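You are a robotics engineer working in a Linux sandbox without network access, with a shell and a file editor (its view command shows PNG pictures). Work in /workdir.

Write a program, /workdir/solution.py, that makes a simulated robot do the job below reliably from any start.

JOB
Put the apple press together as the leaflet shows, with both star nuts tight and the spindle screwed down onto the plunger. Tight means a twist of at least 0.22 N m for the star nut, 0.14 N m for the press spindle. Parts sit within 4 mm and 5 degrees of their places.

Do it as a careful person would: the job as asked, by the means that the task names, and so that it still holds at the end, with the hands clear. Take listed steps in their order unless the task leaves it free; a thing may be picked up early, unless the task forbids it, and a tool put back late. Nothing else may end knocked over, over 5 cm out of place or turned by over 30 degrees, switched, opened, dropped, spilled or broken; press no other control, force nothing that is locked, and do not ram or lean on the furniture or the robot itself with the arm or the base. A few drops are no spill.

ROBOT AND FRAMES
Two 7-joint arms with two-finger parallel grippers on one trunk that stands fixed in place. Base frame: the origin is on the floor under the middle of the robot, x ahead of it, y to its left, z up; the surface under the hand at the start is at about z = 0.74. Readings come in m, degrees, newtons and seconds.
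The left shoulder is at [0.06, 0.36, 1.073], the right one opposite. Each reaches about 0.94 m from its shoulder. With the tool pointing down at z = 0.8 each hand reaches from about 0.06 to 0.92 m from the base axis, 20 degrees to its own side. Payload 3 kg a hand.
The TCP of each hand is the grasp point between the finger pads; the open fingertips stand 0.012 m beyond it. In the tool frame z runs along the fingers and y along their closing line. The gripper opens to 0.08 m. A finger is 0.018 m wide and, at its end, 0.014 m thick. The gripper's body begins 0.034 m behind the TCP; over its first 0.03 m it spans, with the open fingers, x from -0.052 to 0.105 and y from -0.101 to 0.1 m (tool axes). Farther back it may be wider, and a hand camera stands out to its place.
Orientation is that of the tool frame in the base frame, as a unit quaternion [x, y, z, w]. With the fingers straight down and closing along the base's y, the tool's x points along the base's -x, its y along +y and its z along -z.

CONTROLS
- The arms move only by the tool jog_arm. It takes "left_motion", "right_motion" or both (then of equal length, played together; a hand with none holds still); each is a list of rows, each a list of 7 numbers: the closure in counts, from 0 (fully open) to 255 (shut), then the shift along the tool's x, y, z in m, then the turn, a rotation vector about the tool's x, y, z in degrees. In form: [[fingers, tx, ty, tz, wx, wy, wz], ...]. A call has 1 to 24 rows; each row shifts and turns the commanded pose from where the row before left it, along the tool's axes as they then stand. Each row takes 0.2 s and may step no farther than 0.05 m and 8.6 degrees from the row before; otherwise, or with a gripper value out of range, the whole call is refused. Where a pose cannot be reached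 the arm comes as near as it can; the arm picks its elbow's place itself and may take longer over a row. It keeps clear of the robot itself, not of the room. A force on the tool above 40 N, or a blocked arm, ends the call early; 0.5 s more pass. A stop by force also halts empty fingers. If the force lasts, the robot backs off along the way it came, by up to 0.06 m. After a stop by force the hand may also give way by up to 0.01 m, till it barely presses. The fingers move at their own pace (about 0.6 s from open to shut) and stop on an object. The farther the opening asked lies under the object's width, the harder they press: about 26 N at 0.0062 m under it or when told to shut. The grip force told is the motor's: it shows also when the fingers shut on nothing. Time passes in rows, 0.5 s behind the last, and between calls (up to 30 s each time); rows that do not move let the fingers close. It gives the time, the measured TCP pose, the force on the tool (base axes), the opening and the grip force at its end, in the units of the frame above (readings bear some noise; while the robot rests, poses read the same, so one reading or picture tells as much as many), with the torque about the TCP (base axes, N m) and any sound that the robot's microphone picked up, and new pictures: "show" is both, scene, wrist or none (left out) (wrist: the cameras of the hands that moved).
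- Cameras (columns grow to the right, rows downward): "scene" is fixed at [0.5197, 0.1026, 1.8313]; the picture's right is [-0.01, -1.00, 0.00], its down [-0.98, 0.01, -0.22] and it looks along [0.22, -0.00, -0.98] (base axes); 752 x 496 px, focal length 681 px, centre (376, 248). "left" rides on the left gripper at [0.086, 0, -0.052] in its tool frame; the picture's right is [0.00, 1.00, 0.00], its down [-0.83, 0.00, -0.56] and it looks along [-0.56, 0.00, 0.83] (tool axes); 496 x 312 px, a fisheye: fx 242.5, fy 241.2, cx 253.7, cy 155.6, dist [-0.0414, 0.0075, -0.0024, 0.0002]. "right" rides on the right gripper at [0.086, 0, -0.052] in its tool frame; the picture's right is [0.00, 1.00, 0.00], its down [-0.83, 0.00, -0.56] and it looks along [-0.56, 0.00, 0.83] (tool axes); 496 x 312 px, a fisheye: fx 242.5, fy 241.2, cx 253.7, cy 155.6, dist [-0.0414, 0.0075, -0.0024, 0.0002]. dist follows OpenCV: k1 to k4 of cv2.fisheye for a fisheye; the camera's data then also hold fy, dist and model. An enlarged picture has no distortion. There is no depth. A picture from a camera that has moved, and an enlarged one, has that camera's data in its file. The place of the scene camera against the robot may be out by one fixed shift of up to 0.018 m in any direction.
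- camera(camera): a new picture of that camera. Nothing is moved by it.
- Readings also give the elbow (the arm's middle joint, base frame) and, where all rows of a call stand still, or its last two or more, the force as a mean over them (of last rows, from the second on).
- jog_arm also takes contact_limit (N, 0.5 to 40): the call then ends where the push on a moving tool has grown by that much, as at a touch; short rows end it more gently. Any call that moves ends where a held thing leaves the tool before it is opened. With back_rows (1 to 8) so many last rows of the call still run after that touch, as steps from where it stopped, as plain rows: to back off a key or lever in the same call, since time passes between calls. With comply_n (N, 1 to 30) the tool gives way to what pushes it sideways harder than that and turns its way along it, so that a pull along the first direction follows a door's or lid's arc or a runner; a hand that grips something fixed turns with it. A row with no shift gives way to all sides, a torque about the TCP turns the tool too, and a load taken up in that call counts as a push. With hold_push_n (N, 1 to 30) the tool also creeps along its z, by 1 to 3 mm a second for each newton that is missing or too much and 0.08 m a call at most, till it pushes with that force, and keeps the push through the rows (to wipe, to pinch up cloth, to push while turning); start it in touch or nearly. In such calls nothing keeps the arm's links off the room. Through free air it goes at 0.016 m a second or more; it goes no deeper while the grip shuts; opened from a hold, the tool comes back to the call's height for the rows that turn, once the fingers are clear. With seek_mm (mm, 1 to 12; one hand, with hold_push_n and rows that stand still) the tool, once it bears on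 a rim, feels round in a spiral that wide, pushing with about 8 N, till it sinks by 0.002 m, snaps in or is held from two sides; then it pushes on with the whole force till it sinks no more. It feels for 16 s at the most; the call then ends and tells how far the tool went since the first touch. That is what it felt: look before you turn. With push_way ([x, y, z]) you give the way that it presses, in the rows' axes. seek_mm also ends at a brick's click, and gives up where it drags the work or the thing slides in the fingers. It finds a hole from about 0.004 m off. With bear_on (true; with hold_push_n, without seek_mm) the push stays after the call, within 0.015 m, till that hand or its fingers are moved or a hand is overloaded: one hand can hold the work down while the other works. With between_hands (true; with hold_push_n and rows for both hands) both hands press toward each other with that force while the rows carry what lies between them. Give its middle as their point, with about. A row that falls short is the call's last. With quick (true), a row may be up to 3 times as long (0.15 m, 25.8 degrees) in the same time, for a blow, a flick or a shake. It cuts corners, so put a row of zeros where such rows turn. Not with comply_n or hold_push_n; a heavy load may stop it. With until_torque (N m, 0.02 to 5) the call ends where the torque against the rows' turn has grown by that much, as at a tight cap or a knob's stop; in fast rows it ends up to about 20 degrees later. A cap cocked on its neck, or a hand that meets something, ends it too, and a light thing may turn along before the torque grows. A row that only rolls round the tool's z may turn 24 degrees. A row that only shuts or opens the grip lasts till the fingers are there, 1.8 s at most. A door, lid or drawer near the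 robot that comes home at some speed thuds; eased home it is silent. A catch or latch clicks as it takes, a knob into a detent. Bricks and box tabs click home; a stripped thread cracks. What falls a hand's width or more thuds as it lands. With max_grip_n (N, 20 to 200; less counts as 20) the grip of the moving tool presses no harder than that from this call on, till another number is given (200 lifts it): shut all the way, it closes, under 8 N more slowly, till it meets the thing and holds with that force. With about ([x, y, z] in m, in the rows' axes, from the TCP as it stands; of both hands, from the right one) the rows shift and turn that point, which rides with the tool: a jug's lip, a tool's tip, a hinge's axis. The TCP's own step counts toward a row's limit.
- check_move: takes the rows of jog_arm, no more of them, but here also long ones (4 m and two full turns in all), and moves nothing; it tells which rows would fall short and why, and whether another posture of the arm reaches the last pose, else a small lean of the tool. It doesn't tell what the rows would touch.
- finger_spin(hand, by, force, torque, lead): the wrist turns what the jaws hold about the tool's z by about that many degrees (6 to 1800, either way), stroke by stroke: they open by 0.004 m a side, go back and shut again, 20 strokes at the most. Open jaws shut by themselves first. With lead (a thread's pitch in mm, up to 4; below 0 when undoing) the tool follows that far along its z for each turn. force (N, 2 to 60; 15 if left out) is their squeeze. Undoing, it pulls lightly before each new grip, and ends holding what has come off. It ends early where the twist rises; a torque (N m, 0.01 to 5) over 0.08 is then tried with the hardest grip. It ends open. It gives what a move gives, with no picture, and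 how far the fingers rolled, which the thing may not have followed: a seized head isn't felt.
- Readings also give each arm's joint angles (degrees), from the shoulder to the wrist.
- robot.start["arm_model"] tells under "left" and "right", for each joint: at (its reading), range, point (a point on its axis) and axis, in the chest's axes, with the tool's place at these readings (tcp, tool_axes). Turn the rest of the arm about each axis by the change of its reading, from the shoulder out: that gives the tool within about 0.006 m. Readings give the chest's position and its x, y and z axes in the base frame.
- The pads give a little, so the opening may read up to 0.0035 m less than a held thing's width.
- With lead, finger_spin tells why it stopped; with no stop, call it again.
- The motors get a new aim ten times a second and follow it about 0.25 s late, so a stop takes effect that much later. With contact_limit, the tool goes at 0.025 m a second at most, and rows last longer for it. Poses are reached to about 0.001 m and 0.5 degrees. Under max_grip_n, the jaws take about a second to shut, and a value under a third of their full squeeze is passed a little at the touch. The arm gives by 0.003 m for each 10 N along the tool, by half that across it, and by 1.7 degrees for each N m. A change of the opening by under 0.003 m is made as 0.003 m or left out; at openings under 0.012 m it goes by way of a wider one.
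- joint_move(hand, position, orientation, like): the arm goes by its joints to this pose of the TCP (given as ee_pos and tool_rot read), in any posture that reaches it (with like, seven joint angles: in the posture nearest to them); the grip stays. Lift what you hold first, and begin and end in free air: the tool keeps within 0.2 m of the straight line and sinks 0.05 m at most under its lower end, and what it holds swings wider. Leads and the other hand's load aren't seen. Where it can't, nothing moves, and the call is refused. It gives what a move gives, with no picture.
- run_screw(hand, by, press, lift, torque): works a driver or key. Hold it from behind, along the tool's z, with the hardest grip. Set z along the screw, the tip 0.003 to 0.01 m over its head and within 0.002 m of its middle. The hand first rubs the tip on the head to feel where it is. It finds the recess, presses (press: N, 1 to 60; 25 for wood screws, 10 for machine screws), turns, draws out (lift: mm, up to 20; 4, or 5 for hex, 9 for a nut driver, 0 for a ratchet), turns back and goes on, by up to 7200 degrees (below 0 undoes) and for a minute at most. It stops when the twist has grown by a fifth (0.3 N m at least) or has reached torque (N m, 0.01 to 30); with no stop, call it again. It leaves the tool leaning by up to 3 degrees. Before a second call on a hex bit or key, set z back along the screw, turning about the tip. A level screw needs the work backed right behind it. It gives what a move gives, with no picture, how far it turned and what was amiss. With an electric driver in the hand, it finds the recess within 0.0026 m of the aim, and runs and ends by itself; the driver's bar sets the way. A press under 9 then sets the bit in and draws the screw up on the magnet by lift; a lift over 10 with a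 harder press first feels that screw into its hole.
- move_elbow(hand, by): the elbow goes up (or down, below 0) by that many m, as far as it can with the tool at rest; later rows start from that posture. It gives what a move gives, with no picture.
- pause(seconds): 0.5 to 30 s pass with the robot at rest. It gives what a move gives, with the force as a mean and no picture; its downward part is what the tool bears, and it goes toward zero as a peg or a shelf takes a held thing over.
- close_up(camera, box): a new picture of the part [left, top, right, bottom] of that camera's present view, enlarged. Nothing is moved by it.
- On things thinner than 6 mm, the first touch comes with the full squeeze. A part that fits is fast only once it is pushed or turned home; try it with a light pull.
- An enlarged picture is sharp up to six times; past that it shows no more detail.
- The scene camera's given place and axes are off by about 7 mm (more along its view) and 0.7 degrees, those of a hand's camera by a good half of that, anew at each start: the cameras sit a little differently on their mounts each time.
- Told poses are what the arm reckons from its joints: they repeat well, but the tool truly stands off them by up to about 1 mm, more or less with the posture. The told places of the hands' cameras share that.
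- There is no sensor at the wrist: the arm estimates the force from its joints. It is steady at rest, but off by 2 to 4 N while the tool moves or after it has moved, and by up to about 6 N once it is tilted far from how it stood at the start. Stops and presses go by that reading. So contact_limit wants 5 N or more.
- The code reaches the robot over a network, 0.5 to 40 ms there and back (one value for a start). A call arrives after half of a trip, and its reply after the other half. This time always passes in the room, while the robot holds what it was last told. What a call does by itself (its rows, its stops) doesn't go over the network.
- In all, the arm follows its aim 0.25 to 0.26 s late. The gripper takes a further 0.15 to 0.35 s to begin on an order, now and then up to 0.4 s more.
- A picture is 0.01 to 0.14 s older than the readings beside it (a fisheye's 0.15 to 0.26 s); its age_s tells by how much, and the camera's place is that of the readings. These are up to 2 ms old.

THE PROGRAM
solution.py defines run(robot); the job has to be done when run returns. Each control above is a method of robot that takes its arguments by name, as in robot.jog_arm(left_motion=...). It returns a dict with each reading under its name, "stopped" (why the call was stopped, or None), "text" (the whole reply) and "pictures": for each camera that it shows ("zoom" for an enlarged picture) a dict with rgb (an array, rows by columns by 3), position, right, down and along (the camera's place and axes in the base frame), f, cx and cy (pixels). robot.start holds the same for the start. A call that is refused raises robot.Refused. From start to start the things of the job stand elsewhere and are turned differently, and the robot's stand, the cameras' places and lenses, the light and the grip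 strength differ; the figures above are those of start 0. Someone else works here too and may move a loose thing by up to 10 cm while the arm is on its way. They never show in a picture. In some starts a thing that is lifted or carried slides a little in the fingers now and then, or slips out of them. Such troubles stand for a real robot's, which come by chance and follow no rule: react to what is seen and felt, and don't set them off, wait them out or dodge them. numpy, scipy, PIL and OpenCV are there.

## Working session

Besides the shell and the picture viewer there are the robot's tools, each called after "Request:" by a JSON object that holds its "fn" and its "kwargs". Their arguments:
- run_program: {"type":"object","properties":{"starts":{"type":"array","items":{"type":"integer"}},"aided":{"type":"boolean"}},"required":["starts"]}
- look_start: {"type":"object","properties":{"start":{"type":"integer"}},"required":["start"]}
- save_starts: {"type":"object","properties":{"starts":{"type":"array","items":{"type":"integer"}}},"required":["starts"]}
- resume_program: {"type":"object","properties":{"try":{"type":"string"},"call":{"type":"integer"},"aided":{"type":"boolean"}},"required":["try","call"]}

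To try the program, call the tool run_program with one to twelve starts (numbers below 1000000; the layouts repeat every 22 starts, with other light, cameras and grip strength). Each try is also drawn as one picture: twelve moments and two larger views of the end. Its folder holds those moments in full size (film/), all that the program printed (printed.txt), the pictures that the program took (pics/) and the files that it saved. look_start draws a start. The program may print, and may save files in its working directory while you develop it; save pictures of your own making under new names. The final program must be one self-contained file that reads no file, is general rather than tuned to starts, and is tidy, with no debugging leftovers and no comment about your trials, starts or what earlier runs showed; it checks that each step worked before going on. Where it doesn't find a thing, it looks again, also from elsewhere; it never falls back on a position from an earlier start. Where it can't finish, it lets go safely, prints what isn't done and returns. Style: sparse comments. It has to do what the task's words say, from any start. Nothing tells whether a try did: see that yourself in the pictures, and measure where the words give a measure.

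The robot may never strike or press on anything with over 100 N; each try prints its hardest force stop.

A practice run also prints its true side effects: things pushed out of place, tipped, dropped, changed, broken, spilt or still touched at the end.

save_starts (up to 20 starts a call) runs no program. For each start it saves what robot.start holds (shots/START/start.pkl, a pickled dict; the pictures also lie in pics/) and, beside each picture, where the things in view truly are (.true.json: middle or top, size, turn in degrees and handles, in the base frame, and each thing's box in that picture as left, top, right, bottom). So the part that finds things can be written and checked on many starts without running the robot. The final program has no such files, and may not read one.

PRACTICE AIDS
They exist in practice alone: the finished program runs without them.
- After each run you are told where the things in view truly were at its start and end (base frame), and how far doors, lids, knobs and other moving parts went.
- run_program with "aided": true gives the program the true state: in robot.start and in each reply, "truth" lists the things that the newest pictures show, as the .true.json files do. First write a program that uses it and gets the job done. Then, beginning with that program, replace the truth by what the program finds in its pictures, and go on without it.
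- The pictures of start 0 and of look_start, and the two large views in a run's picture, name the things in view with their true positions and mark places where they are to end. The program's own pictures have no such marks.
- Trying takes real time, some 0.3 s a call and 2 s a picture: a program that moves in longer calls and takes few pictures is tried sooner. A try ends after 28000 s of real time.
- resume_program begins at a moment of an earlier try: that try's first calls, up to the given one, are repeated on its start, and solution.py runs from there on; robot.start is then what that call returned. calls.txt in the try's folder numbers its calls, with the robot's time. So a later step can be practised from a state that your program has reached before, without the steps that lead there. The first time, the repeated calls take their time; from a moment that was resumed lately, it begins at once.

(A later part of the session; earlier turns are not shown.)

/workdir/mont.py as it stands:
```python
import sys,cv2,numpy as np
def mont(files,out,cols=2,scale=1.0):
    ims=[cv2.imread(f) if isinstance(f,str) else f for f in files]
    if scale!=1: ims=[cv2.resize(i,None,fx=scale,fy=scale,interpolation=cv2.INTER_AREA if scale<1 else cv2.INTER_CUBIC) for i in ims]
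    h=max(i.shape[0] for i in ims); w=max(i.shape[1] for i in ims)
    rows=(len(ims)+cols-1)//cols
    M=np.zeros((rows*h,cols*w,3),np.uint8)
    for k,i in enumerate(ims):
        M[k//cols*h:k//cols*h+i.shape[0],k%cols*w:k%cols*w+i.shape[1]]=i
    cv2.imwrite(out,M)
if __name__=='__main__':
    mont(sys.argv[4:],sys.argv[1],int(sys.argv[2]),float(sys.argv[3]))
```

```bash
cd /workdir && cat src/e_arm.py src/x1.py dev.py t6.py
```

```text
# ---------------------------------------------------------------- arms

OPEN = 0.08
CAMERA = Pose([0.086, 0, -0.052], np.array([[0, 1, 0], [-0.8274, 0, -0.5615], [-0.5615, 0, 0.8274]]).T)
UPPER_ARM, LOWER_ARM = 0.3266, 0.3928


class Arm:
    def __init__(self, robot, side):
        self.robot, self.side = robot, side
        self.sign = 1 if side == 'left' else -1
        self.shoulder = np.add(robot.start['chest position'], robot.start['arm_model'][side]['point'][0])
        self.lens = robot.start['pictures'][side]
        self.read(robot.start)
        self.aim = self.pose
        self.opening = OPEN
        self.mount = np.zeros(6)
        self.shift = None
        self.load = None
        self.grip = None

    def read(self, reply):
        def value(name):
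            return reply[f'{self.side}_{name}']
        self.pose = Pose(value('ee_pos'), Rotation.from_quat(value('tool_rot')).as_matrix())
        self.width, self.force, self.moment = value('width'), np.array(value('ft_force')), np.array(value('moment'))
        self.stopped = reply.get('stopped')

    # What the arm can do.

    def wrist(self, tool):
        out = unit((tool.p - 0.207 * tool.axis - self.shoulder) * [1, 1, 0])
        return tool.p - 0.207 * tool.axis - 0.088 * swing(-UP, tool.axis) @ out

    def spare_reach(self, tool):
        return UPPER_ARM + LOWER_ARM - norm(self.wrist(tool) - self.shoulder)

    def roll(self, tool):
        """The last joint's angle from the middle of its range."""
        level = DOWN @ swing(tool.axis, -UP) @ tool.R
        return wrap(heading(level[:, 0]) + heading(tool.p - self.shoulder) - 45 * self.sign)

    def reaches(self, tool):
        return 0.004 < self.spare_reach(tool) < 0.42 and abs(self.roll(tool)) < 155

    def links(self, tool):
        wrist = self.wrist(tool)
        reach = min(norm(wrist - self.shoulder), UPPER_ARM + LOWER_ARM - 1e-6)
        back = unit(self.shoulder - wrist)
        along = (reach ** 2 + LOWER_ARM ** 2 - UPPER_ARM ** 2) / (2 * reach)
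        elbow = along * back + np.sqrt(max(LOWER_ARM ** 2 - along ** 2, 0)) * unit(UP - back * back[2])
        return [Thing(PALM, tool), Thing(WRIST, tool), Thing(FOREARM, Pose(wrist, swing(UP, unit(elbow))))]

    def sweep(self, start, corners, goal, about=(0, 0, 0), step=0.04):
        """Poses along which the tool's point about passes the corners; the last joint stays off its stops."""
        points = np.array([start.at(about), *corners, goal.at(about)])
        lengths = norm(np.diff(points, axis=0)) + 1e-6
        turning = lengths * (norm(np.diff(points, axis=0)[:, :2]) > 0.3 * lengths)
        turning = turning / turning.sum() if turning.any() else lengths / lengths.sum()
        leans = [rotvec(swing(-UP, pose.axis)) for pose in (start, goal)]
        rolls = [self.roll(pose) - heading(pose.p - self.shoulder) + 45 * self.sign for pose in (start, goal)]
        angle = abs(rolls[1] - rolls[0]) + np.degrees(norm(leans[1] - leans[0]))
        poses, done = [], 0.0
        for a, b, length, share in zip(points, points[1:], lengths, turning):
            n = int(np.ceil((length + np.radians(angle * share) * norm(np.array(about))) / step))
            n = max(n, int(np.ceil(angle * share / 8)))
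            for t in np.arange(1, n + 1) / n:
                u = done + share * t
                R = turn(leans[0] + u * (leans[1] - leans[0])) @ DOWN @ rz(rolls[0] + u * (rolls[1] - rolls[0]))
                poses.append(Pose(a + t * (b - a) - R @ about, R))
            done += share
        return poses

    # Moving.

    def follow(self, poses, **options):
        """Run through the poses; returns whether a touch or a twist ended that early."""
        counts = int(np.clip(round(255 * (1 - self.opening / OPEN)), 0, 255))
        poses = poses + poses[-1:] * 2
        while poses:
            batch, poses = poses[:24], poses[24:]
            steps = [a.inverse() @ b for a, b in zip([self.aim] + batch, batch)]
            rows = [[counts, *map(float, s.p), *map(float, np.degrees(rotvec(s.R)))] for s in steps]
            self.read(self.robot.jog_arm(**{self.side + '_motion': rows}, **options))
            self.shift = None
            if self.stopped:
                way = unit(batch[-1].p - self.aim.p)
                touched = 'contact_limit' in options and 'left the tool' not in self.stopped
                self.aim = Pose(self.aim.p + way * (way @ (self.pose.p - self.aim.p)), self.aim.R) if touched else self.pose
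                return True
            self.aim = batch[-1]
        return False

    def move(self, goal, step=0.02, **options):
        return self.follow(self.sweep(self.aim, [], goal, step=step), **options)

    def arrive(self, goal):
        """After a move through free air: take out what the aim is off by."""
        for _ in range(2):
            if norm(self.pose.p - goal.p) < 0.0013 and norm(rotvec(self.pose.R.T @ goal.R)) < 0.012:
                return
            self.rest()
            self.aim = self.pose
            if norm(self.pose.p - goal.p) > 0.015:
                break
            self.move(goal)
        if norm(self.pose.p - goal.p) > 0.004:
            raise Trouble(f'the {self.side} hand fell short of its goal')

    def settle(self, goal, point):
        """Bring a point of the tool to within a few tenths of a millimetre of where goal has it."""
        self.move(goal)
        for _ in range(5):
            error = goal.at(point) - self.pose.at(point)
            if norm(error[:2]) < 0.0003 or norm(error) > 0.005:
                break
            self.move(self.aim.moved(error * [0.7, 0.7, 0.3]))

    def set_opening(self, opening):
        self.opening = opening
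        self.follow([self.aim])

    def rest(self, seconds=0.6):
        self.read(self.robot.pause(seconds=seconds))

    def look(self, points, margin=0.012):
        """An enlarged picture around the points."""
        if self.shift is None:
            self.rest()
            self.shift = np.zeros(3)
        Q = (self.pose @ CAMERA).local(np.atleast_2d(points))
        angle = np.arctan2(norm(Q[:, :2]), Q[:, 2])
        uv = unit(Q[:, :2]) * (self.lens['f'] * angle * (1 + self.lens['dist'][0] * angle ** 2))[:, None]
        size = np.array(self.lens['rgb'].shape[1::-1])
        uv = np.clip(uv + [self.lens['cx'], self.lens['cy']], 0, size)
        half = np.clip(np.ptp(uv, axis=0).max() / 2 + margin * self.lens['f'] / norm(Q).min(), 30, size.min() / 2 - 1)
        middle = np.clip((uv.min(0) + uv.max(0)) / 2, half, size - half)
        reply = self.robot.close_up(camera=self.side, box=[*map(float, middle - half), *map(float, middle + half)])
        return View(reply['pictures']['zoom'], self.pose, self.width, self.mount, self.shift)

import pickle
LOG=[]
_V=View.__init__
def _init(self,picture,tool,width,mount,shift):
    _V(self,picture,tool,width,mount,shift); LOG.append(dict(tag=TAG[0],pic=picture,p=tool.p,R=tool.R,w=width,hand=TAG[1]))
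View.__init__=_init
TAG=['','']
def aimcam(T,d,R): return Pose(np.array(T)-R@CAMERA.at([0,0,d]),R)
def go(A,goal):
    A.follow(A.sweep(A.aim,[],goal)); p1=A.pose; A.rest(); p2=A.pose; A.rest(); p3=A.pose
    print(A.side,'err',((p1.p-goal.p)*1000).round(1),'then',((p2.p-p1.p)*1000).round(1),((p3.p-p2.p)*1000).round(1),np.degrees(rotvec(p3.R@goal.R.T)).round(2),'roll %.0f'%A.roll(goal),'spare %.3f'%A.spare_reach(goal),A.robot.pause(seconds=0.5)[A.side+'_joint angles'])
def run(robot):
    L,R=Arm(robot,'left'),Arm(robot,'right')
    go(L,Pose([0.58,0.36,1.14],orient())); go(R,Pose([0.58,-0.17,1.14],orient()))
    for A in (L,R): TAG[:]='surveyz',A.side; A.look((A.pose@CAMERA).at([0,0,0.4]),1)
    b=[0.77,0.11,0.79]; base=Thing(BASE,Pose([0.77,0.11,0.74],rz(-90)))
    go(R,Pose([0.55,-0.4,1.08],orient()))
    for A,os,park in ((L,((0.34,(0,0,0)),(0.34,(-90,0,0)),(0.3,(0,34,180)),(0.34,(45,5,0)),(0.36,(-25,20,0))),0.45),(R,((0.34,(30,0,0)),(0.35,(85,10,0)),(0.3,(35,34,180)),(0.34,(-15,10,0)),(0.38,(40,22,0))),-0.4)):
        for d,o in os:
            go(A,aimcam(b,d,orient(*o))); TAG[:]='calz',A.side; A.look((A.pose@CAMERA).at([0,0,0.4]),0.22)
            for x in ENDS: TAG[0]='tip'; A.look(base.pose.at([x,0,0.175]),0.02)
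        go(A,Pose([0.55,park,1.08],orient()))
    go(R,Pose([0.6,-0.05,1.0],orient(0,30)))
    for o in ((-90,50,0),(-45,45,0)):
        go(L,aimcam(R.pose.at([0,0,-0.08]),0.3,orient(*o))); TAG[:]='hand','left'; L.look(R.pose.at([0,0,-0.1]),0.17); LOG[-1]['other']=(R.pose.p,R.pose.R)
    print(robot.check_move(right_motion=[[0,0,0,0.1,0,0,0],[0,-0.4,0,0.0,0,0,0]])['text'][:600])
    pickle.dump(LOG,open('log.pkl','wb'))
import glob,pickle,numpy as np,cv2,time
for f in sorted(glob.glob('/workdir/src/[a-d]_*.py')): exec(compile(open(f).read(),f,'exec'))
from mont import mont
np.set_printoptions(precision=4,suppress=True,linewidth=200)
def load(run): return pickle.load(open(f'/workdir/runs/{run}/log.pkl','rb'))
RUNS=['020_start1']+[f'021_start{i}' for i in (0,3,4,5,6,7,8,9,10,11,12,13)]
def mkview(l,mounts): return View(l['pic'],Pose(l['p'],l['R']),l['w'],mounts[l['hand']],np.zeros(3))
def draw(view,things,screens=(),scale=1,crop=None,rgb=None):
    im=np.clip(view.rgb[...,::-1] if rgb is None else rgb[...,::-1],0,255).astype(np.uint8).copy()
    if scale!=1: im=cv2.resize(im,None,fx=scale,fy=scale,interpolation=cv2.INTER_CUBIC)
    for t in things:
        E=view.contours(t,[o for o in list(things)+list(screens) if o is not t])
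        for u in (view.project(t.pose.at(E[:,:3]))+0.5)*scale-0.5:
            cv2.circle(im,(int(round(u[0]*16)),int(round(u[1]*16))),16 if scale==1 else 20,(255,255,0),-1,cv2.LINE_AA,4)
    if crop is not None:
        u=((view.project(np.array(crop[0]))+.5)*scale).astype(int); h=crop[1]
        im=cv2.copyMakeBorder(im,2000,2000,2000,2000,cv2.BORDER_CONSTANT)[u[1]+2000-h:u[1]+2000+h,u[0]+2000-h:u[0]+2000+h].copy()
    return im

def bundle(make,prm,sig,groups,reaches=(4,3,2,2,2,2),drift=0.0005,verbose=True):
    """groups: list of dict(items=[(thing,[views],slack)], mounts=[arrays], screens=fn). Shared shape params prm (dict)."""
    keys=[k for k in prm if sig.get(k,0)>0]; s=np.array([sig[k] for k in keys]); x0=np.array([prm[k] for k in keys])
    for reach in reaches:
        shape=make(prm); alt=[make({**prm,k:prm[k]+1e-6}) for k in keys]
        H=np.eye(len(keys)); g=-(np.array([prm[k] for k in keys])-x0)/s; back=[]; res=[]
        for G in groups:
            nm=len(G['mounts']); views=list({id(v):v for _,vs,_ in G['items'] for v in vs}.values())
            n=6*nm+3*len(views)+6*len(G['items'])
            spread=np.r_[[.004,.004,.004,.007,.007,.007]*nm,np.repeat([getattr(v,'drift',drift) for v in views],3),np.ravel([it[2] for it in G['items']])]
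            G.setdefault('tot',np.zeros(6*len(G['items'])))
            total=np.r_[np.ravel(G['mounts']),np.ravel([v.shift for v in views]),G['tot']]
            Js=[];es=[];ws=[]
            for ii,(t,vs,_) in enumerate(G['items']):
                t.shape=shape
                for v in vs:
                    eye=t.pose.local(v.camera.p); E=shape.contours(eye); P=t.pose.at(E[:,:3])
                    ok=v.inside(v.project(P)); ok[ok]=v.shows(P[ok],[t,*getattr(v,'screens',[])])
                    if not ok.any(): continue
                    e,w,gain=v.match(P[ok],E[ok,3:]@t.pose.R.T,reach); P=P[ok]
                    J=np.zeros((len(P),len(keys)+n))
                    for k,a in enumerate(alt):
                        E2=a.contours(eye)
                        if len(E2)==len(E): J[:,k]=((E2-E)[ok,:3]@t.pose.R.T*gain).sum(1)/1e-6*s[k]
                        else: print('count',keys[k])
                    K=J[:,len(keys):]
                    for k,m in enumerate(G['mounts']):
                        if m is v.mount: K[:,6*k:6*k+6]=-np.hstack([gain@v.tool.R,np.cross(P-v.camera.p,gain)@v.tool.R])
                    i=[id(u) for u in views].index(id(v)); K[:,6*nm+3*i:6*nm+3*i+3]=-gain
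                    o=6*nm+3*len(views)+6*ii; K[:,o:o+6]=np.hstack([gain,np.cross(P-t.pose.p,gain)])
                    K*=spread
                    Js.append(J);es.append(e);ws.append(0.3*w/(1+(e/(0.6*reach))**2)**2)
            J=np.vstack(Js);e=np.concatenate(es);w=np.concatenate(ws); res.append(np.sqrt((w*e*e).sum()/w.sum()))
            A=J.T*w@J; b=J.T@(w*e); m=len(keys); D=A[m:,m:]+np.eye(n); bb=b[m:]-total/np.maximum(spread,1e-9)
            H+=A[:m,:m]-A[:m,m:]@np.linalg.solve(D,A[m:,:m]); g+=b[:m]-A[:m,m:]@np.linalg.solve(D,bb)
            back.append((G,D,bb,A[m:,:m],spread,views))
        dx=np.linalg.solve(H,g) if keys else np.zeros(0)
        for k,d in zip(keys,dx*s): prm[k]+=d
        for G,D,bb,B,spread,views in back:
            st=np.linalg.solve(D,bb-B@dx)*spread; nm=len(G['mounts'])
            for k,m in enumerate(G['mounts']): m+=st[6*k:6*k+6]
            for i,v in enumerate(views): v.shift=v.shift+st[6*nm+3*i:6*nm+3*i+3]
            rest=st[6*nm+3*len(views):]; G['tot']+=rest
            for (t,_,_),d in zip(G['items'],rest.reshape(-1,6)): t.pose=Pose(t.pose.p+d[:3],turn(d[3:])@t.pose.R)
        if verbose: print(reach,'rms %.2f'%np.mean(res),' '.join(f'{k}={prm[k]*1000:.2f}' for k in keys))
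    return prm
def fingers(l):
    w=l['w']/2
    return Thing(Shape([Box((-0.0105,0.0105),(s*w,s*(w+0.02))[::s],(-0.04,0.013)) for s in(1,-1)]+[Box((-0.012,0.012),(s*(w+0.008),s*(w+0.035))[::s],(-0.05,-0.008)) for s in(1,-1)]),Pose(l['p'],l['R']))
from dev import *
for f in ['/workdir/src/e_arm.py']: exec(open(f).read())
for run in [f'022_start{i}' for i in (0,3,4,5)]:
    L=load(run); M={'left':np.zeros(6),'right':np.zeros(6)}
    V=[];T=[]
    for l in L:
        if l['tag']=='calz': V.append(mkview(l,M))
        if l['tag']=='tip': v=mkview(l,M); v.shift=V[-1].shift; T.append(v)
    b=Thing(BASE,Pose([0.773,0.107,0.74],rz(-91)))
    q0=fit(V,b,[0.01,0.01,0.001,0.002,0.002,0.05],drift=0.006,reaches=(14,10,6,3))
    for v in V: v.shift*=0
    b=Thing(BASE,Pose([0.773,0.107,0.74],rz(-91)))
    q=fit(V,b,[0.01,0.01,0.001,0.002,0.002,0.05],mounts=True,reaches=(24,16,12,8,5,3,2),drift=0.0004)
    print(run,round(q0,2),round(q,2),((b.pose.p-[.77,.11,.74])*1000).round(1),round(b.pose.yaw+90,2),round(b.pose.lean,2),(M['left']*1000).round(1),(M['right']*1000).round(1), (np.array([v.shift for v in V]).std(0)*1000).round(2))
    res=[]
    for v in T:
        sh=v.shift; v.shift=sh.copy(); c=Thing(BASE,b.pose); qq=fit([v],c,[0]*6,drift=0.002); res.append(np.r_[((v.shift-sh)@v.camera.R)[:2]*1000,qq]); v.shift=sh
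    res=np.array(res); print('tip residual (cam x,y mm) median',np.median(res,0).round(2),'mad',np.median(abs(res-np.median(res,0)),0).round(2), T[0].f,T[0].centre,V[0].f,V[0].centre)
    if run=='022_start0':
        mont([draw(v,[b]) for v in T],'v/a.png',5,0.7)
        ims=[]
        for l in L:
            if l['tag']=='hand':
                v=mkview(l,M); im=cv2.resize(l['pic']['rgb'][...,::-1],None,fx=2,fy=2,interpolation=cv2.INTER_CUBIC); o=Pose(*l['other'])
                for s in PALM.solids+finger_shape(0.08).solids:
                    C=grid(*s.bounds.T); uv=v.project(o.at(C))*2
                    for i in range(8):
                        for j in range(i):
                            if bin(i^j).count('1')==1: cv2.line(im,tuple(uv[i].astype(int)),tuple(uv[j].astype(int)),(255,255,0),1)
                for u in v.project(o.at(WRIST.surface))*2: cv2.circle(im,tuple(u.astype(int)),1,(0,255,0),-1)
                ims.append(im)
        mont(ims,'v/b.png',2,1)
```

View /workdir/start0/pics/000_scene.png

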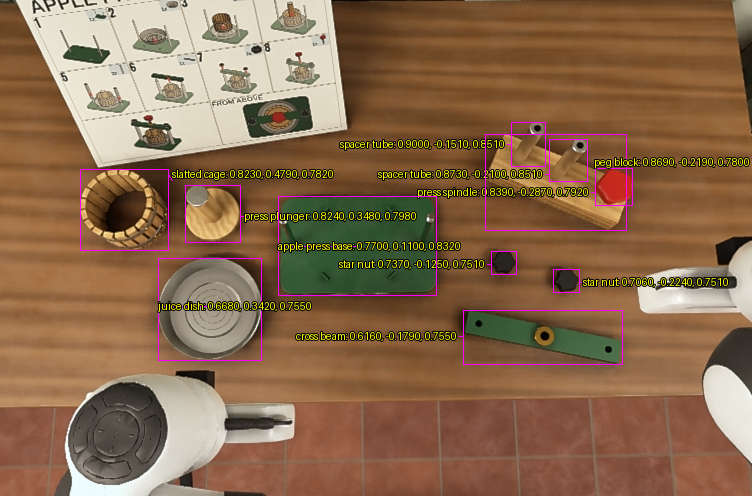

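```bash
cd /workdir && wc -l src/e[0-9]*.py src/xlib.py && cat src/xlib.py src/e9.py t5.py truth.py mont.py; cat shots/3/*scene*.true.json 2>/dev/null | head -60; ls shots/3 shots/3/pics
```

```text
   38 src/e1.py
   58 src/e2.py
   20 src/e3.py
   26 src/e3b.py
   35 src/e4.py
   21 src/e5.py
   14 src/e6.py
   20 src/e7.py
   21 src/e8.py
   59 src/e9.py
  138 src/xlib.py
  450 total
import numpy as np, cv2, pickle, time
from scipy.spatial.transform import Rotation as Rot
np.set_printoptions(precision=4, suppress=True, linewidth=200)
DOWN=np.diag([-1.,1,-1])
def rz(d): return Rot.from_euler('z',d,degrees=True).as_matrix()
def ry(d): return Rot.from_euler('y',d,degrees=True).as_matrix()
def rx(d): return Rot.from_euler('x',d,degrees=True).as_matrix()
def orient(yaw=0,tilt=0,roll=0):
    "fingers lean by tilt toward heading yaw; roll about tool z (0: camera on the near side)"
    return rz(yaw)@ry(-tilt)@DOWN@rz(roll)
LOG=[]
class Arm:
    def __init__(s,robot,name):
        s.r=robot; s.n=name; s.g=0; s.take(robot.start); s.sync()
        w=robot.start[name+'_width']
        s.g=255 if robot.start[name+'_finger_force']>5 else int(round((0.08-w)/0.08*255))
        s.g=max(s.g,0)
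    def take(s,d):
        s.d=d; n=s.n
        s.p=np.array(d[n+'_ee_pos']); s.R=Rot.from_quat(d[n+'_tool_rot']).as_matrix()
        s.F=np.array(d[n+'_ft_force']); s.M=np.array(d[n+'_moment']); s.w=d[n+'_width']; s.q=np.array(d[n+'_joint angles']); s.ff=d[n+'_finger_force']
    def sync(s): s.cp=s.p.copy(); s.cR=s.R.copy()
    def rep(s,tag=''):
        f=lambda v,n=1: ','.join(f'{x:.{n}f}' for x in v)
        print(f"[{s.n[0]}] {tag} t={s.d['time']} p={f(s.p*1000)} e={f((s.p-s.cp)*1000)} re={f(np.degrees(Rot.from_matrix(s.R@s.cR.T).as_rotvec()))} F={f(s.F)} M={f(s.M,2)} w={s.w*1000:.1f} ff={s.ff}"+(f" q={f(s.q,0)}" if tag in('go','jmove') else '')+(f" STOP" if s.d['stopped'] else ''))
        extra=[l for l in s.d['text'].split('\n') if not l.startswith(('left_','right_','time','chest','truth','left joints','right joints'))]
        extra=[e for e in extra if 'changed by as much as was asked' not in e]
        if extra: print('     ',extra)
    def rows(s,p,R,step=0.04,turn=8,p0=None,R0=None):
        p0=s.p if p0 is None else p0; R0=s.R if R0 is None else R0
        rv=Rot.from_matrix(R0.T@R).as_rotvec()
        n=int(max(1,np.ceil(np.linalg.norm(p-p0)/step),np.ceil(np.degrees(np.linalg.norm(rv))/turn)))
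        out=[]
        for i in range(n):
            Ri=R0@Rot.from_rotvec(rv*i/n).as_matrix()
            out.append([s.g,*(Ri.T@(p-p0)/n),*np.degrees(rv/n)])
        return [[int(r[0])]+[float(v) for v in r[1:]] for r in out]
    def jog(s,rows,tag='',**kw):
        for i in range(0,len(rows),24):
            s.take(s.r.jog_arm(**{s.n+'_motion':rows[i:i+24]},**kw))
            if s.d['stopped']: break
        if tag is not None: s.rep(tag)
        return s.d['stopped']
    def go(s,p,R=None,step=0.04,turn=8,tag='go',**kw):
        p=np.array(p,float); R=s.cR if R is None else R
        rows=s.rows(p,R,step,turn,s.cp,s.cR); p0=s.cp; s.cp=p; s.cR=R
        st=s.jog(rows,tag,**kw)
        if st:
            u=(p-p0)/max(np.linalg.norm(p-p0),1e-9); s.cp=p0+u*((s.p-p0)@u)
        return st
    def jmove(s,p,R,like=None):
        kw={} if like is None else {'like':list(like)}
        s.cp=np.array(p,float); s.cR=R
        s.take(s.r.joint_move(hand=s.n,position=[float(v) for v in p],orientation=[float(v) for v in Rot.from_matrix(R).as_quat()],**kw)); s.rep('jmove')
    def grip(s,w,**kw):
        s.g=int(np.clip(round((0.08-w)/0.08*255),0,255))
        return s.jog([[s.g,0,0,0,0,0,0]],'grip',**kw)
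    def check(s,p,R):
        rows=s.rows(np.array(p,float),R,10,720)
        t=s.r.check_move(**{s.n+'_motion':rows})['text']; print('check',p,t)
    def snap(s,tag,box=None):
        d=s.r.camera(camera=s.n) if box is None else s.r.close_up(camera=s.n,box=[float(b) for b in box])
        pic=list(d['pictures'].values())[0]
        LOG.append(dict(tag=tag,hand=s.n,p=s.p.copy(),R=s.R.copy(),w=s.w,q=s.q.copy(),pic=pic,truth=d.get('truth')))
        return pic
    def zoom(s,tag,P,half=45):
        c=s.p+s.R@[0.086,0,-0.052]; A=s.R@np.array([[0,1,0],[-0.8274,0,-0.5615],[-0.5615,0,0.8274]]).T
        v=A.T@(np.array(P)-c); r=np.hypot(v[0],v[1]); th=np.arctan2(r,v[2]); td=th*(1-0.0414*th**2+0.0075*th**4)
        u=253.7+242.5*td*v[0]/r; w=155.6+241.2*td*v[1]/r
        return s.snap(tag,[max(u-half,0),max(w-half,0),min(u+half,496),min(w+half,312)])
def scene_zoom(robot,P,half=50,cam=None):
    c=cam or robot.camera(camera='scene')['pictures']['scene']
    v=np.array(P)-c['position']; u=c['cx']+c['f']*v@c['right']/(v@c['along']); w=c['cy']+c['f']*v@c['down']/(v@c['along'])
    d=robot.close_up(camera='scene',box=[float(u-half*1.5),float(w-half),float(u+half*1.5),float(w+half)])
    return d
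def save(): pickle.dump(LOG,open('log.pkl','wb'))
def things(d,name): return [t for t in d['truth'] if t['name']==name]

def tr(robot,name):
    d=robot.camera(camera='scene')
    print('   truth',[(t['centre'],t['tilt'],t['yaw'],t['foot_top_z']) for t in d.get('truth',[]) if t['name']==name])
    return [t for t in d.get('truth',[]) if t['name']==name]
def probe(A,p0,offs,depth=0.012,lim=5):
    out=[]
    for o in offs:
        p=p0+[o[0]/1000,o[1]/1000,0]
        A.go(p,tag=None); a=A.p.copy()
        st=A.go(p-[0,0,depth],step=0.002,contact_limit=lim,tag=None)
        print('probe',o,'at',((a-p0)*1000).round(1),'->',((A.p-p0)*1000).round(1),'F',A.F,'STOP' if st else 'in')
        A.go(p,step=0.01,tag=None)
def settle(A,p,tol=0.0004,n=6):
    p=np.array(p,float); A.go(p,tag=None)
    for i in range(n):
        e=p-A.p
        if np.hypot(e[0],e[1])<tol: break
        A.go(A.cp+e*[0.7,0.7,0.3],tag=None)
def pmap(A,p0,offs,depth=0.012,lim=5):
    ins=[]; outs=[]
    for o in offs:
        p=p0+[o[0]/1000,o[1]/1000,0]
        A.go(p,tag=None)
        st=A.go(p-[0,0,depth],step=0.003,contact_limit=lim,tag=None)
        (outs if st else ins).append(tuple(float(x) for x in ((A.p-p0)*1000).round(1)))
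        A.go(p,step=0.01,tag=None)
    print('IN ',ins); print('OUT',outs)
    return np.array(ins)/1000
def insert(A,p0,depth,test=0.012,step=0.01,lim=8):
    for o in [(0,0),(1.5,0),(-1.5,0),(0,1.5),(0,-1.5),(1.5,1.5),(-1.5,1.5),(1.5,-1.5),(-1.5,-1.5)]:
        p=p0+[o[0]/1000,o[1]/1000,0]
        A.go(p,tag=None)
        st=A.go(p-[0,0,test],step=0.003,contact_limit=5,tag=None)
        print('try',o,((A.p-p0)*1000).round(1),st is not None)
        if not st:
            A.go(p-[0,0,depth],step=step,contact_limit=lim); return True
    raise SystemExit
def spin(A,**kw):
    A.take(A.r.finger_spin(hand=A.n,**kw)); A.sync(); A.rep('spin '+str(kw)); A.g=int(round((0.08-A.w)/0.08*255))
SH={'left':np.array([0.06,0.36,1.073]),'right':np.array([0.06,-0.36,1.073])}
def swing(z):
    ax=np.cross([0,0,-1.],z); s=np.linalg.norm(ax)
    return Rot.from_rotvec(ax/max(s,1e-12)*np.arctan2(s,-z[2])).as_matrix()
def psi_of(n,p,R):
    M=DOWN.T@swing(R[:,2]).T@R; psi=np.degrees(np.arctan2(M[1,0],M[0,0]))
    az=np.degrees(np.arctan2(p[1]-SH[n][1],p[0]-SH[n][0])); mid=(45 if n=='left' else -45)-az
    return (psi-mid+180)%360-180+mid
def fly(A,p,R,tag='go',step=0.04):
    p=np.array(p,float); a=psi_of(A.n,A.cp,A.cR); b=psi_of(A.n,p,R)
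    s0=Rot.from_matrix(swing(A.cR[:,2])).as_rotvec(); s1=Rot.from_matrix(swing(R[:,2])).as_rotvec()
    n=int(max(1,np.ceil(np.linalg.norm(p-A.cp)/step),np.ceil((abs(a-b)+np.degrees(np.linalg.norm(s1-s0)))/8)))
    rows=[]; q,Q=A.cp,A.cR
    for i in range(1,n+1):
        t=i/n; pi=A.cp+(p-A.cp)*t; Ri=Rot.from_rotvec(s0+(s1-s0)*t).as_matrix()@DOWN@rz(a+(b-a)*t)
        rows.append([A.g]+[float(v) for v in (*(Q.T@(pi-q)),*np.degrees(Rot.from_matrix(Q.T@Ri).as_rotvec()))]); q,Q=pi,Ri
    rows.append([A.g,0,0,0,0,0,0])
    A.cp,A.cR=p,R
    return A.jog(rows,tag)
def aim(T,d,R):
    return np.array(T)-R@(np.array([0.086,0,-0.052])+d*np.array([-0.5615,0,0.8274]))
import json
def now(A,name,near):
    c=[t for t in A.d.get('truth',[]) if t['name']==name]
    return min(c,key=lambda t:np.linalg.norm(np.array(t['centre'])-near)) if c else None
def carry(A,name,c,Rg,g,w,path):
    A.g=int((0.08-w)/0.08*255)
    fly(A,[min(c[0]+g[0],0.8),c[1]+g[1],1.02],Rg,None)
    A.go(c+g-Rg[:,2]*0.07,tag=None); A.snap(name+' pre'); 
    t=[t for t in LOG[-1]['truth'] if t['name']==name]
    t=min(t,key=lambda t:np.linalg.norm(np.array(t['centre'])[:2]-c[:2])); c2=np.array(t['centre'][:2]+[0.74])
    if np.linalg.norm(c2-c)>0.003: print('MOVED',name,c,c2,t); c=c2;  A.go(c+g-Rg[:,2]*0.07,tag=None)
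    A.zoom(name+' pre',t['centre'],90)
    if A.go(c+g,step=0.01,contact_limit=8,tag=None): print('BLOCKED',name,now(A,name,c)); A.go([min(c[0]+g[0],0.8),c[1]+g[1],1.02],tag=None); return
    t=now(A,name,t['centre']); 
    if np.linalg.norm(np.array(t['centre'])[:2]-c[:2])>0.003: print('MOVED LATE',name,c,t)
    A.jog([[255,0,0,0,0,0,0]],None); A.g=255; t0=now(A,name,t['centre']); off=np.array(t0['centre'])-A.p; last=np.zeros(3); lt=t0['tilt']; T0=A.d['time']; w0=A.w; ff=A.ff
    pts=[c+g+[0,0,0.06]]+[np.array(p) for p in path]; pts=pts+[None]*3+pts[::-1]
    for k,p in enumerate(pts):
        if p is None: A.jog([[255,0,0,0,0,0,0.]]*5,None)
        else: A.go(p,tag=None,step=0.01 if k==0 else 0.04)
        t=now(A,name,A.p+off); e=np.array(t['centre'])-A.p-off
        if np.linalg.norm(e-last)>0.003 or abs(t['tilt']-lt)>2 or A.d['stopped']:
            print('SLIP',name,'leg',k,'dt %.1f'%(A.d['time']-T0),(e*1000).round(0),'tilt',t['tilt'],'yaw',t['yaw']-t0['yaw'],'w',w0,A.w,'p',A.p,A.d['stopped'],[l for l in A.d['text'].split('\n') if 'heard' in l]); last=e; lt=t['tilt']; A.snap(name+' slip')
            if np.linalg.norm(e)>0.05 or A.w<0.002:
                A.sync(); A.go([A.p[0],A.p[1],1.05],tag=None); A.snap('dropped'); print('   ends',now(A,name,t['centre'])); return
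        if k==len(path): A.snap(name+' held')
    A.go(c+g-last*[1,1,1]-[0,0,0.003],step=0.005,contact_limit=6,tag=None)
    A.g=int((0.08-w)/0.08*255); A.jog([[A.g,0,0,0,0,0,0]],None)
    A.go(A.cp-Rg[:,2]*0.05,tag=None); A.go([min(A.cp[0],0.8),A.cp[1],1.02],tag=None)
    print('ok',name,'ff',ff,'w',w0)
def run(robot):
    L=Arm(robot,'left'); R=Arm(robot,'right')
    fly(L,[0.58,0.36,1.14],orient(),None); fly(R,[0.58,-0.17,1.14],orient(),None)
    for A in (L,R): A.snap('survey'); A.snap('surveyz',[103,5,403,305])
    T=LOG[0]['truth']+LOG[2]['truth']
    b=[0.77,0.11,0.79]
    fly(R,[0.55,-0.4,1.08],orient(),None)
    for d,o in ((0.34,(0,0,0)),(0.34,(-90,0,0)),(0.3,(0,34,180)),(0.34,(45,5,0)),(0.36,(-25,20,0))):
        fly(L,aim(b,d,orient(*o)),orient(*o),None); L.snap('cal'); L.snap('calz',[118,20,388,290])
        if np.linalg.norm(L.p-L.cp)>0.003: L.rep('go')
    fly(L,[0.55,0.45,1.08],orient(),None)
    for d,o in ((0.34,(30,0,0)),(0.35,(85,10,0)),(0.3,(35,34,180)),(0.34,(-15,10,0)),(0.38,(40,22,0))):
        fly(R,aim(b,d,orient(*o)),orient(*o),None); R.snap('cal'); R.snap('calz',[118,20,388,290])
        if np.linalg.norm(R.p-R.cp)>0.003: R.rep('go')
    fly(R,[0.55,-0.4,1.08],orient(),None)
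    def pos(n,k=0):
        u=[]
        for t in T:
            if t['name']==n and t['centre'] not in [x['centre'] for x in u]: u.append(t)
        t=sorted(u,key=lambda t:t['centre'][0])[k]; return np.array(t['centre'][:2]+[0.74]),t['yaw']
    c,_=pos('juice dish'); carry(L,'juice dish',c,orient(0,20,90),np.array([-0.0765,0,0.023]),0.033,[[0.57,0.25,0.83],[0.57,0.11,0.83],[0.693,0.11,0.83]])
    c,_=pos('slatted cage'); carry(L,'slatted cage',c,orient(0,0,90),np.array([-0.0505,0,0.072]),0.036,[[0.6,0.5,0.88],[0.6,0.11,0.88],[0.72,0.11,0.88]])
    c,_=pos('press plunger'); carry(L,'press plunger',c,orient(0,10,0),np.array([0,0,0.097]),0.07,[[c[0]-0.03,c[1],0.97],[0.68,0.3,0.97],[0.68,0.11,0.97],[0.77,0.11,0.97]])
    fly(L,[0.55,0.45,1.08],orient(),None)
    c,y=pos('cross beam'); carry(R,'cross beam',c,orient(y+180),np.array([0,0,0.0145]),0.06,[[0.62,-0.05,0.97],[0.7,0.0,0.97],[0.7,0.05,0.96]])
    c,y=pos('star nut'); carry(R,'star nut',c,orient(0),np.array([0,0,0.0145]),0.056,[[c[0],c[1],0.97],[0.7,0.0,0.97],[0.75,0.0,0.96]])
    c,y=pos('spacer tube'); carry(R,'spacer tube',c,orient(y+90,50),np.array([0,0,0.16]),0.045,[[c[0]-0.02,c[1],1.06],[0.77,0.0,1.06]])
    c,y=pos('press spindle'); carry(R,'press spindle',c,orient(y+90,30),np.array([0,0,0.09]),0.08,[[c[0]-0.02,c[1],1.04],[0.77,0.1,1.04]])
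    save()
from dev import *
import sys
M0=pickle.load(open('mounts2.pkl','rb'))
tiles=grid(np.arange(0.55,1.0,0.1),np.arange(-0.45,0.75,0.1),[TABLE])
C={'apple press base':(BASE,np.arange(0,180,6),0),'peg block':(BLOCK,np.arange(0,180,6),0),'juice dish':(DISH,[0],0),'slatted cage':(CAGE,[0],0),'press plunger':(PLUNGER,[0],0),'cross beam':(BEAM,np.arange(0,180,5),0),'star nut':(NUT,[0,20,40],0),'press spindle':(SPINDLE,[0,18,36,54],0.004)}
for name,(shape,yaws,dz) in C.items():
  out=[];t0=time.time()
  for run in RUNS:
    L=load(run); M=M0[run]
    if 'base' in name: M={'left':np.zeros(6),'right':np.zeros(6)}
    ls=[l for l in L if l['tag']=='surveyz']; V=[mkview(l,M) for l in ls]
    T=[t for l in ls for t in l['truth'] if t['name']==name] or [t for l in L for t in l['truth'] if t['name']==name]
    seeds=[Pose(p+[0,0,dz],rz(y)) for p in tiles for y in yaws]
    F=scan(V,shape,seeds,square(0.05,0.004),0.003)
    r=[]
    for sc,pose in F[:8]:
        th=Thing(shape,pose); q=rate(V,th,[.005,.005,.0005,.002,.002,.1]); e=min(norm(th.pose.p[:2]-t['centre'][:2]) for t in T)
        r.append((q,e,sc))
    good=[x for x in r if x[1]<0.008]; bad=[x for x in r if x[1]>=0.008]
    g=max(good,default=(0,0,0)); b=max(bad,default=(0,0,0))
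    out.append(f'{g[0]:.2f}/{b[0]:.2f} e{g[1]*1000:.1f} s{g[2]:.2f}/{max([x[2] for x in bad],default=0):.2f}')
  print(name,'%.1fs'%((time.time()-t0)/13),' | '.join(out))
import json,glob,numpy as np
def truth(i):
    out=[]
    for c in ('scene','left','right'):
        for x in json.load(open(f'/workdir/shots/{i}/pics/000_{c}.true.json'))['things']:
            if not any(o['name']==x['name'] and np.allclose(o['centre'],x['centre'],atol=2e-3) for o in out): out.append(x)
    return out
if __name__=='__main__':
    from collections import defaultdict
    D=defaultdict(list)
    for i in range(40):
        t=truth(i)
        for x in t: D[x['name']].append(x['centre']+[x['yaw']]+x['size'])
        print(i,' '.join(f"{x['name'].split()[-1][:4]}({x['centre'][0]:.3f},{x['centre'][1]:.3f},{x['yaw']:.0f})" for x in sorted(t,key=lambda x:x['name']) if x['name'] not in('spacer tube','press spindle')))
    np.set_printoptions(suppress=True,linewidth=200)
    for k,v in D.items():
        v=np.array(v); print(k,len(v),v.min(0),v.max(0))
import sys,cv2,numpy as np
def mont(files,out,cols=2,scale=1.0):
    ims=[cv2.imread(f) if isinstance(f,str) else f for f in files]
    if scale!=1: ims=[cv2.resize(i,None,fx=scale,fy=scale,interpolation=cv2.INTER_AREA if scale<1 else cv2.INTER_CUBIC) for i in ims]
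    h=max(i.shape[0] for i in ims); w=max(i.shape[1] for i in ims)
    rows=(len(ims)+cols-1)//cols
    M=np.zeros((rows*h,cols*w,3),np.uint8)
    for k,i in enumerate(ims):
        M[k//cols*h:k//cols*h+i.shape[0],k%cols*w:k%cols*w+i.shape[1]]=i
    cv2.imwrite(out,M)
if __name__=='__main__':
    mont(sys.argv[4:],sys.argv[1],int(sys.argv[2]),float(sys.argv[3]))
shots/3:
pics
start.pkl

shots/3/pics:
000_left.json
000_left.png
000_left.true.json
000_right.json
000_right.png
000_right.true.json
000_scene.json
000_scene.png
000_scene.true.json
```

```bash
cd /workdir && cat src/e6.py src/e7.py src/e8.py | cut -c1-260; for r in 016 017 018 019; do echo == $r; grep -A1 -E "spin|twist" runs/${r}_start2/printed.txt | cut -c1-420 | head -24; done
```

```text
def run(robot):
    L=Arm(robot,'left'); R=Arm(robot,'right')
    L.cp=np.array([0.77,0.0075,0.9445]); L.cR=orient(-30); p0=L.cp.copy()
    tr(robot,'star nut')
    for o in [(0,-1),(-0.5,-0.7),(0.5,-0.7),(0,-0.3),(0,-1.2),(-0.5,-1.2)]:
        p=p0+[o[0]/1000,o[1]/1000,0]; L.go(p,tag=None)
        L.go(p-[0,0,0.02],step=0.002,contact_limit=6)
        if L.p[2]<p0[2]-0.0072: break
    R.zoom('obs',[0.77,0.008,0.924],40); tr(robot,'star nut')
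    spin(L,by=360,lead=1.5,force=20); R.zoom('obs',[0.77,0.008,0.924],40); tr(robot,'star nut')
    for i in range(3):
        spin(L,by=1080,lead=1.5,force=20,torque=0.3); R.zoom('obs',[0.77,0.008,0.924],40); tr(robot,'star nut')
    print(L.d['text'])
    save()
def run(robot):
    L=Arm(robot,'left'); R=Arm(robot,'right')
    L.go([0.77,0.007,0.9285]); L.jog([[L.g,0,0,0,0,0,-3]],'back'); L.jog([[L.g,0,0,0,0,0,3]],'fw'); L.grip(0)
    for d in [2]*12+[-2]*4:
        L.jog([[255,0,0,0,0,0,d]],None); 
        y=[t['yaw'] for t in robot.camera(camera='right')['truth'] if t['name']=='star nut' and t['centre'][2]>0.9]
        print(d,'roll',round(np.degrees(np.arctan2(L.R[1,0],L.R[0,0])),2),'M',L.M,'F',L.F,L.w,y,[l for l in L.d['text'].split('\n') if 'heard' in l])
    L.sync(); L.grip(0.06); L.go(L.cp+[0,0,0.06]); L.go([0.55,0.4,1.05],orient())
    R.go([0.7,-0.2,1.0],orient(10,25,0))
    c=np.array([0.856,-0.233,0.830]); Rg=orient(10,25,0)
    R.g=0; R.go(c-Rg[:,2]*0.08,Rg); R.snap('s_pre'); R.zoom('s_pre',c,60)
    R.go(c,step=0.01,contact_limit=8); R.grip(0); g=R.p.copy(); R.snap('s_grip')
    R.go(c+[0,0,0.07],step=0.01); tr(robot,'press spindle')
    R.go([0.8,-0.15,1.04]); 
    p0=np.array([0.771,0.111,0.920+0.086+0.005])+(g-c)
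    R.go(p0+[0,0,0.025],orient(30,25,0)); R.go(p0); tr(robot,'press spindle'); R.snap('s_over'); R.zoom('s_over',[0.77,0.11,0.925],40)
    L.go([0.73,0.3,0.99],orient(-70,50,0)); L.zoom('obs',[0.77,0.11,0.95],70)
    pmap(R,p0,[(0,0),(0,-1),(0,1),(0,2),(0,-2),(0,3),(0,-3),(1,0),(-1,0),(2,0),(-2,0),(3,0),(-3,0)],depth=0.02); tr(robot,'press spindle')
    R.go(p0)
    save()
def run(robot):
    L=Arm(robot,'left'); R=Arm(robot,'right')
    R.cR=orient(30,25,0)
    t=tr(robot,'press spindle')[0]
    insert(R,np.array([0.7700,0.1145,1.012]),0.06,test=0.015,step=0.004,lim=6); tr(robot,'press spindle'); L.zoom('obs',[0.77,0.11,0.95],70)
    R.grip(0.08); tr(robot,'press spindle'); L.zoom('obs',[0.77,0.11,0.95],70)
    R.go(R.cp-R.cR[:,2]*0.06); R.go([0.68,-0.17,1.04]); R.go([0.68,-0.15,0.98],orient(60,55,0))
    t=tr(robot,'press spindle')[0]
    c=np.array([0.771,0.111,t['foot_top_z'][1]-0.009])
    L.g=0; L.go([0.7,0.25,1.06],orient(-20)); L.go(c+[0,0,0.05]); L.go(c,step=0.01,contact_limit=6)
    spin(L,by=360,lead=3,force=20); R.zoom('obs',[0.77,0.11,0.94],50); tr(robot,'press spindle')
    for i in range(6):
        spin(L,by=720,lead=3,force=20,torque=0.25); R.zoom('obs',[0.77,0.11,0.94],50); tr(robot,'press spindle')
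        if L.d['stopped']: break
    L.grip(0)
    for d in [2]*12+[-2]*3:
        L.jog([[255,0,0,0,0,0,d]],None); 
        y=[t['yaw'] for t in robot.camera(camera='right')['truth'] if t['name']=='press spindle']
        print(d,'roll',round(np.degrees(np.arctan2(L.R[1,0],L.R[0,0])),2),'M',L.M[2],L.w,y,[l for l in L.d['text'].split('\n') if 'heard' in l])
    L.sync(); L.grip(0.08); L.go(L.cp+[0,0,0.06]); R.zoom('obs',[0.77,0.11,0.90],40)
    save()
== 016
[l] spin {'by': 360, 'lead': 1.5, 'force': 20} t=326.1 p=771.1,6.5,935.7 e=0.0,0.0,0.0 re=0.0,0.0,0.0 F=1.5,-1.1,-1.0 M=0.09,0.20,0.09 w=54.5 ff=0.0
      ['fingers rolled: 360.0', 'strokes: 3']
--
[l] spin {'by': 1080, 'lead': 1.5, 'force': 20, 'torque': 0.3} t=388.4 p=769.4,6.3,932.9 e=0.0,0.0,0.0 re=0.0,0.0,0.0 F=1.5,-0.1,-1.8 M=-0.03,0.28,-0.02 w=54.5 ff=0.1
      ['fingers rolled: 910.0', 'strokes: 6']
--
[l] spin {'by': 1080, 'lead': 1.5, 'force': 20, 'torque': 0.3} t=449.6 p=771.0,5.3,931.7 e=0.0,0.0,0.0 re=0.0,0.0,0.0 F=1.4,0.4,-1.1 M=-0.19,0.25,0.14 w=54.1 ff=0.1
      ['fingers rolled: 900.0', 'strokes: 6']
--
[l] spin {'by': 1080, 'lead': 1.5, 'force': 20, 'torque': 0.3} t=471.0 p=770.2,4.9,931.9 e=0.0,0.0,0.0 re=0.0,0.0,0.0 F=1.0,0.9,-0.5 M=-0.20,0.04,-0.01 w=53.6 ff=0.1 STOP
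      ['fingers rolled: 2.0', 'strokes: 2', 'stopped: the twist at the wrist rose to the torque asked for']
   truth [([0.775, -0.155, 0.751], 0, -91.0, [0.74, 0.762]), ([0.77, 0.007, 0.923], 0, -75.0, [0.912, 0.934])]
--
stopped: the twist at the wrist rose to the torque asked for
== 017
== 018
[l] spin {'by': 360, 'lead': 3, 'force': 20} t=578.8 p=752.0,147.3,923.8 e=0.0,0.0,0.0 re=0.0,0.0,0.0 F=1.5,-0.2,-1.7 M=-0.08,0.13,0.14 w=0.0 ff=17.5 STOP
      ['stops so far: 1, the hardest at 40 N', 'fingers rolled: 0.0', 'strokes: 0', 'stopped: the jaws are shut, and hold nothing']
--
[l] spin {'by': 720, 'lead': 3, 'force': 20, 'torque': 0.25} t=580.9 p=752.0,147.4,923.8 e=0.0,0.0,0.0 re=0.0,0.0,0.0 F=1.6,-0.2,-1.5 M=-0.07,0.12,0.13 w=0.0 ff=17.8 STOP
      ['stops so far: 1, the hardest at 40 N', 'fingers rolled: 0.0', 'strokes: 0', 'stopped: the jaws are shut, and hold nothing']
== 019
[l] spin {'by': 360, 'lead': 3, 'force': 20} t=600.3 p=770.1,110.6,978.1 e=0.0,0.0,0.0 re=0.0,0.0,0.0 F=0.8,-0.3,-0.5 M=0.11,0.15,0.01 w=66.7 ff=0.0
      ['fingers rolled: 360.0', 'strokes: 3']
--
[l] spin {'by': 720, 'lead': 3, 'force': 20, 'torque': 0.25} t=649.5 p=771.3,110.6,976.0 e=0.0,0.0,0.0 re=0.0,0.0,0.0 F=0.2,-0.8,-1.4 M=-0.05,0.14,-0.01 w=66.7 ff=0.0
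      ['fingers rolled: 720.0', 'strokes: 5']
--
[l] spin {'by': 720, 'lead': 3, 'force': 20, 'torque': 0.25} t=699.0 p=771.1,109.4,973.3 e=0.0,0.0,0.0 re=0.0,0.0,0.0 F=1.5,-1.2,-1.8 M=0.06,0.17,0.03 w=66.5 ff=0.1
      ['fingers rolled: 720.0', 'strokes: 5']
--
[l] spin {'by': 720, 'lead': 3, 'force': 20, 'torque': 0.25} t=734.4 p=770.7,110.4,972.2 e=0.0,0.0,0.0 re=0.0,0.0,0.0 F=0.7,-0.6,-0.1 M=-0.02,0.31,-0.08 w=66.7 ff=0.0 STOP
      ['fingers rolled: 332.0', 'strokes: 4', 'stopped: the twist at the wrist rose to the torque asked for']
   truth [([0.771, 0.111, 0.93], 0, -86.0, [0.882, 0.978])]
```

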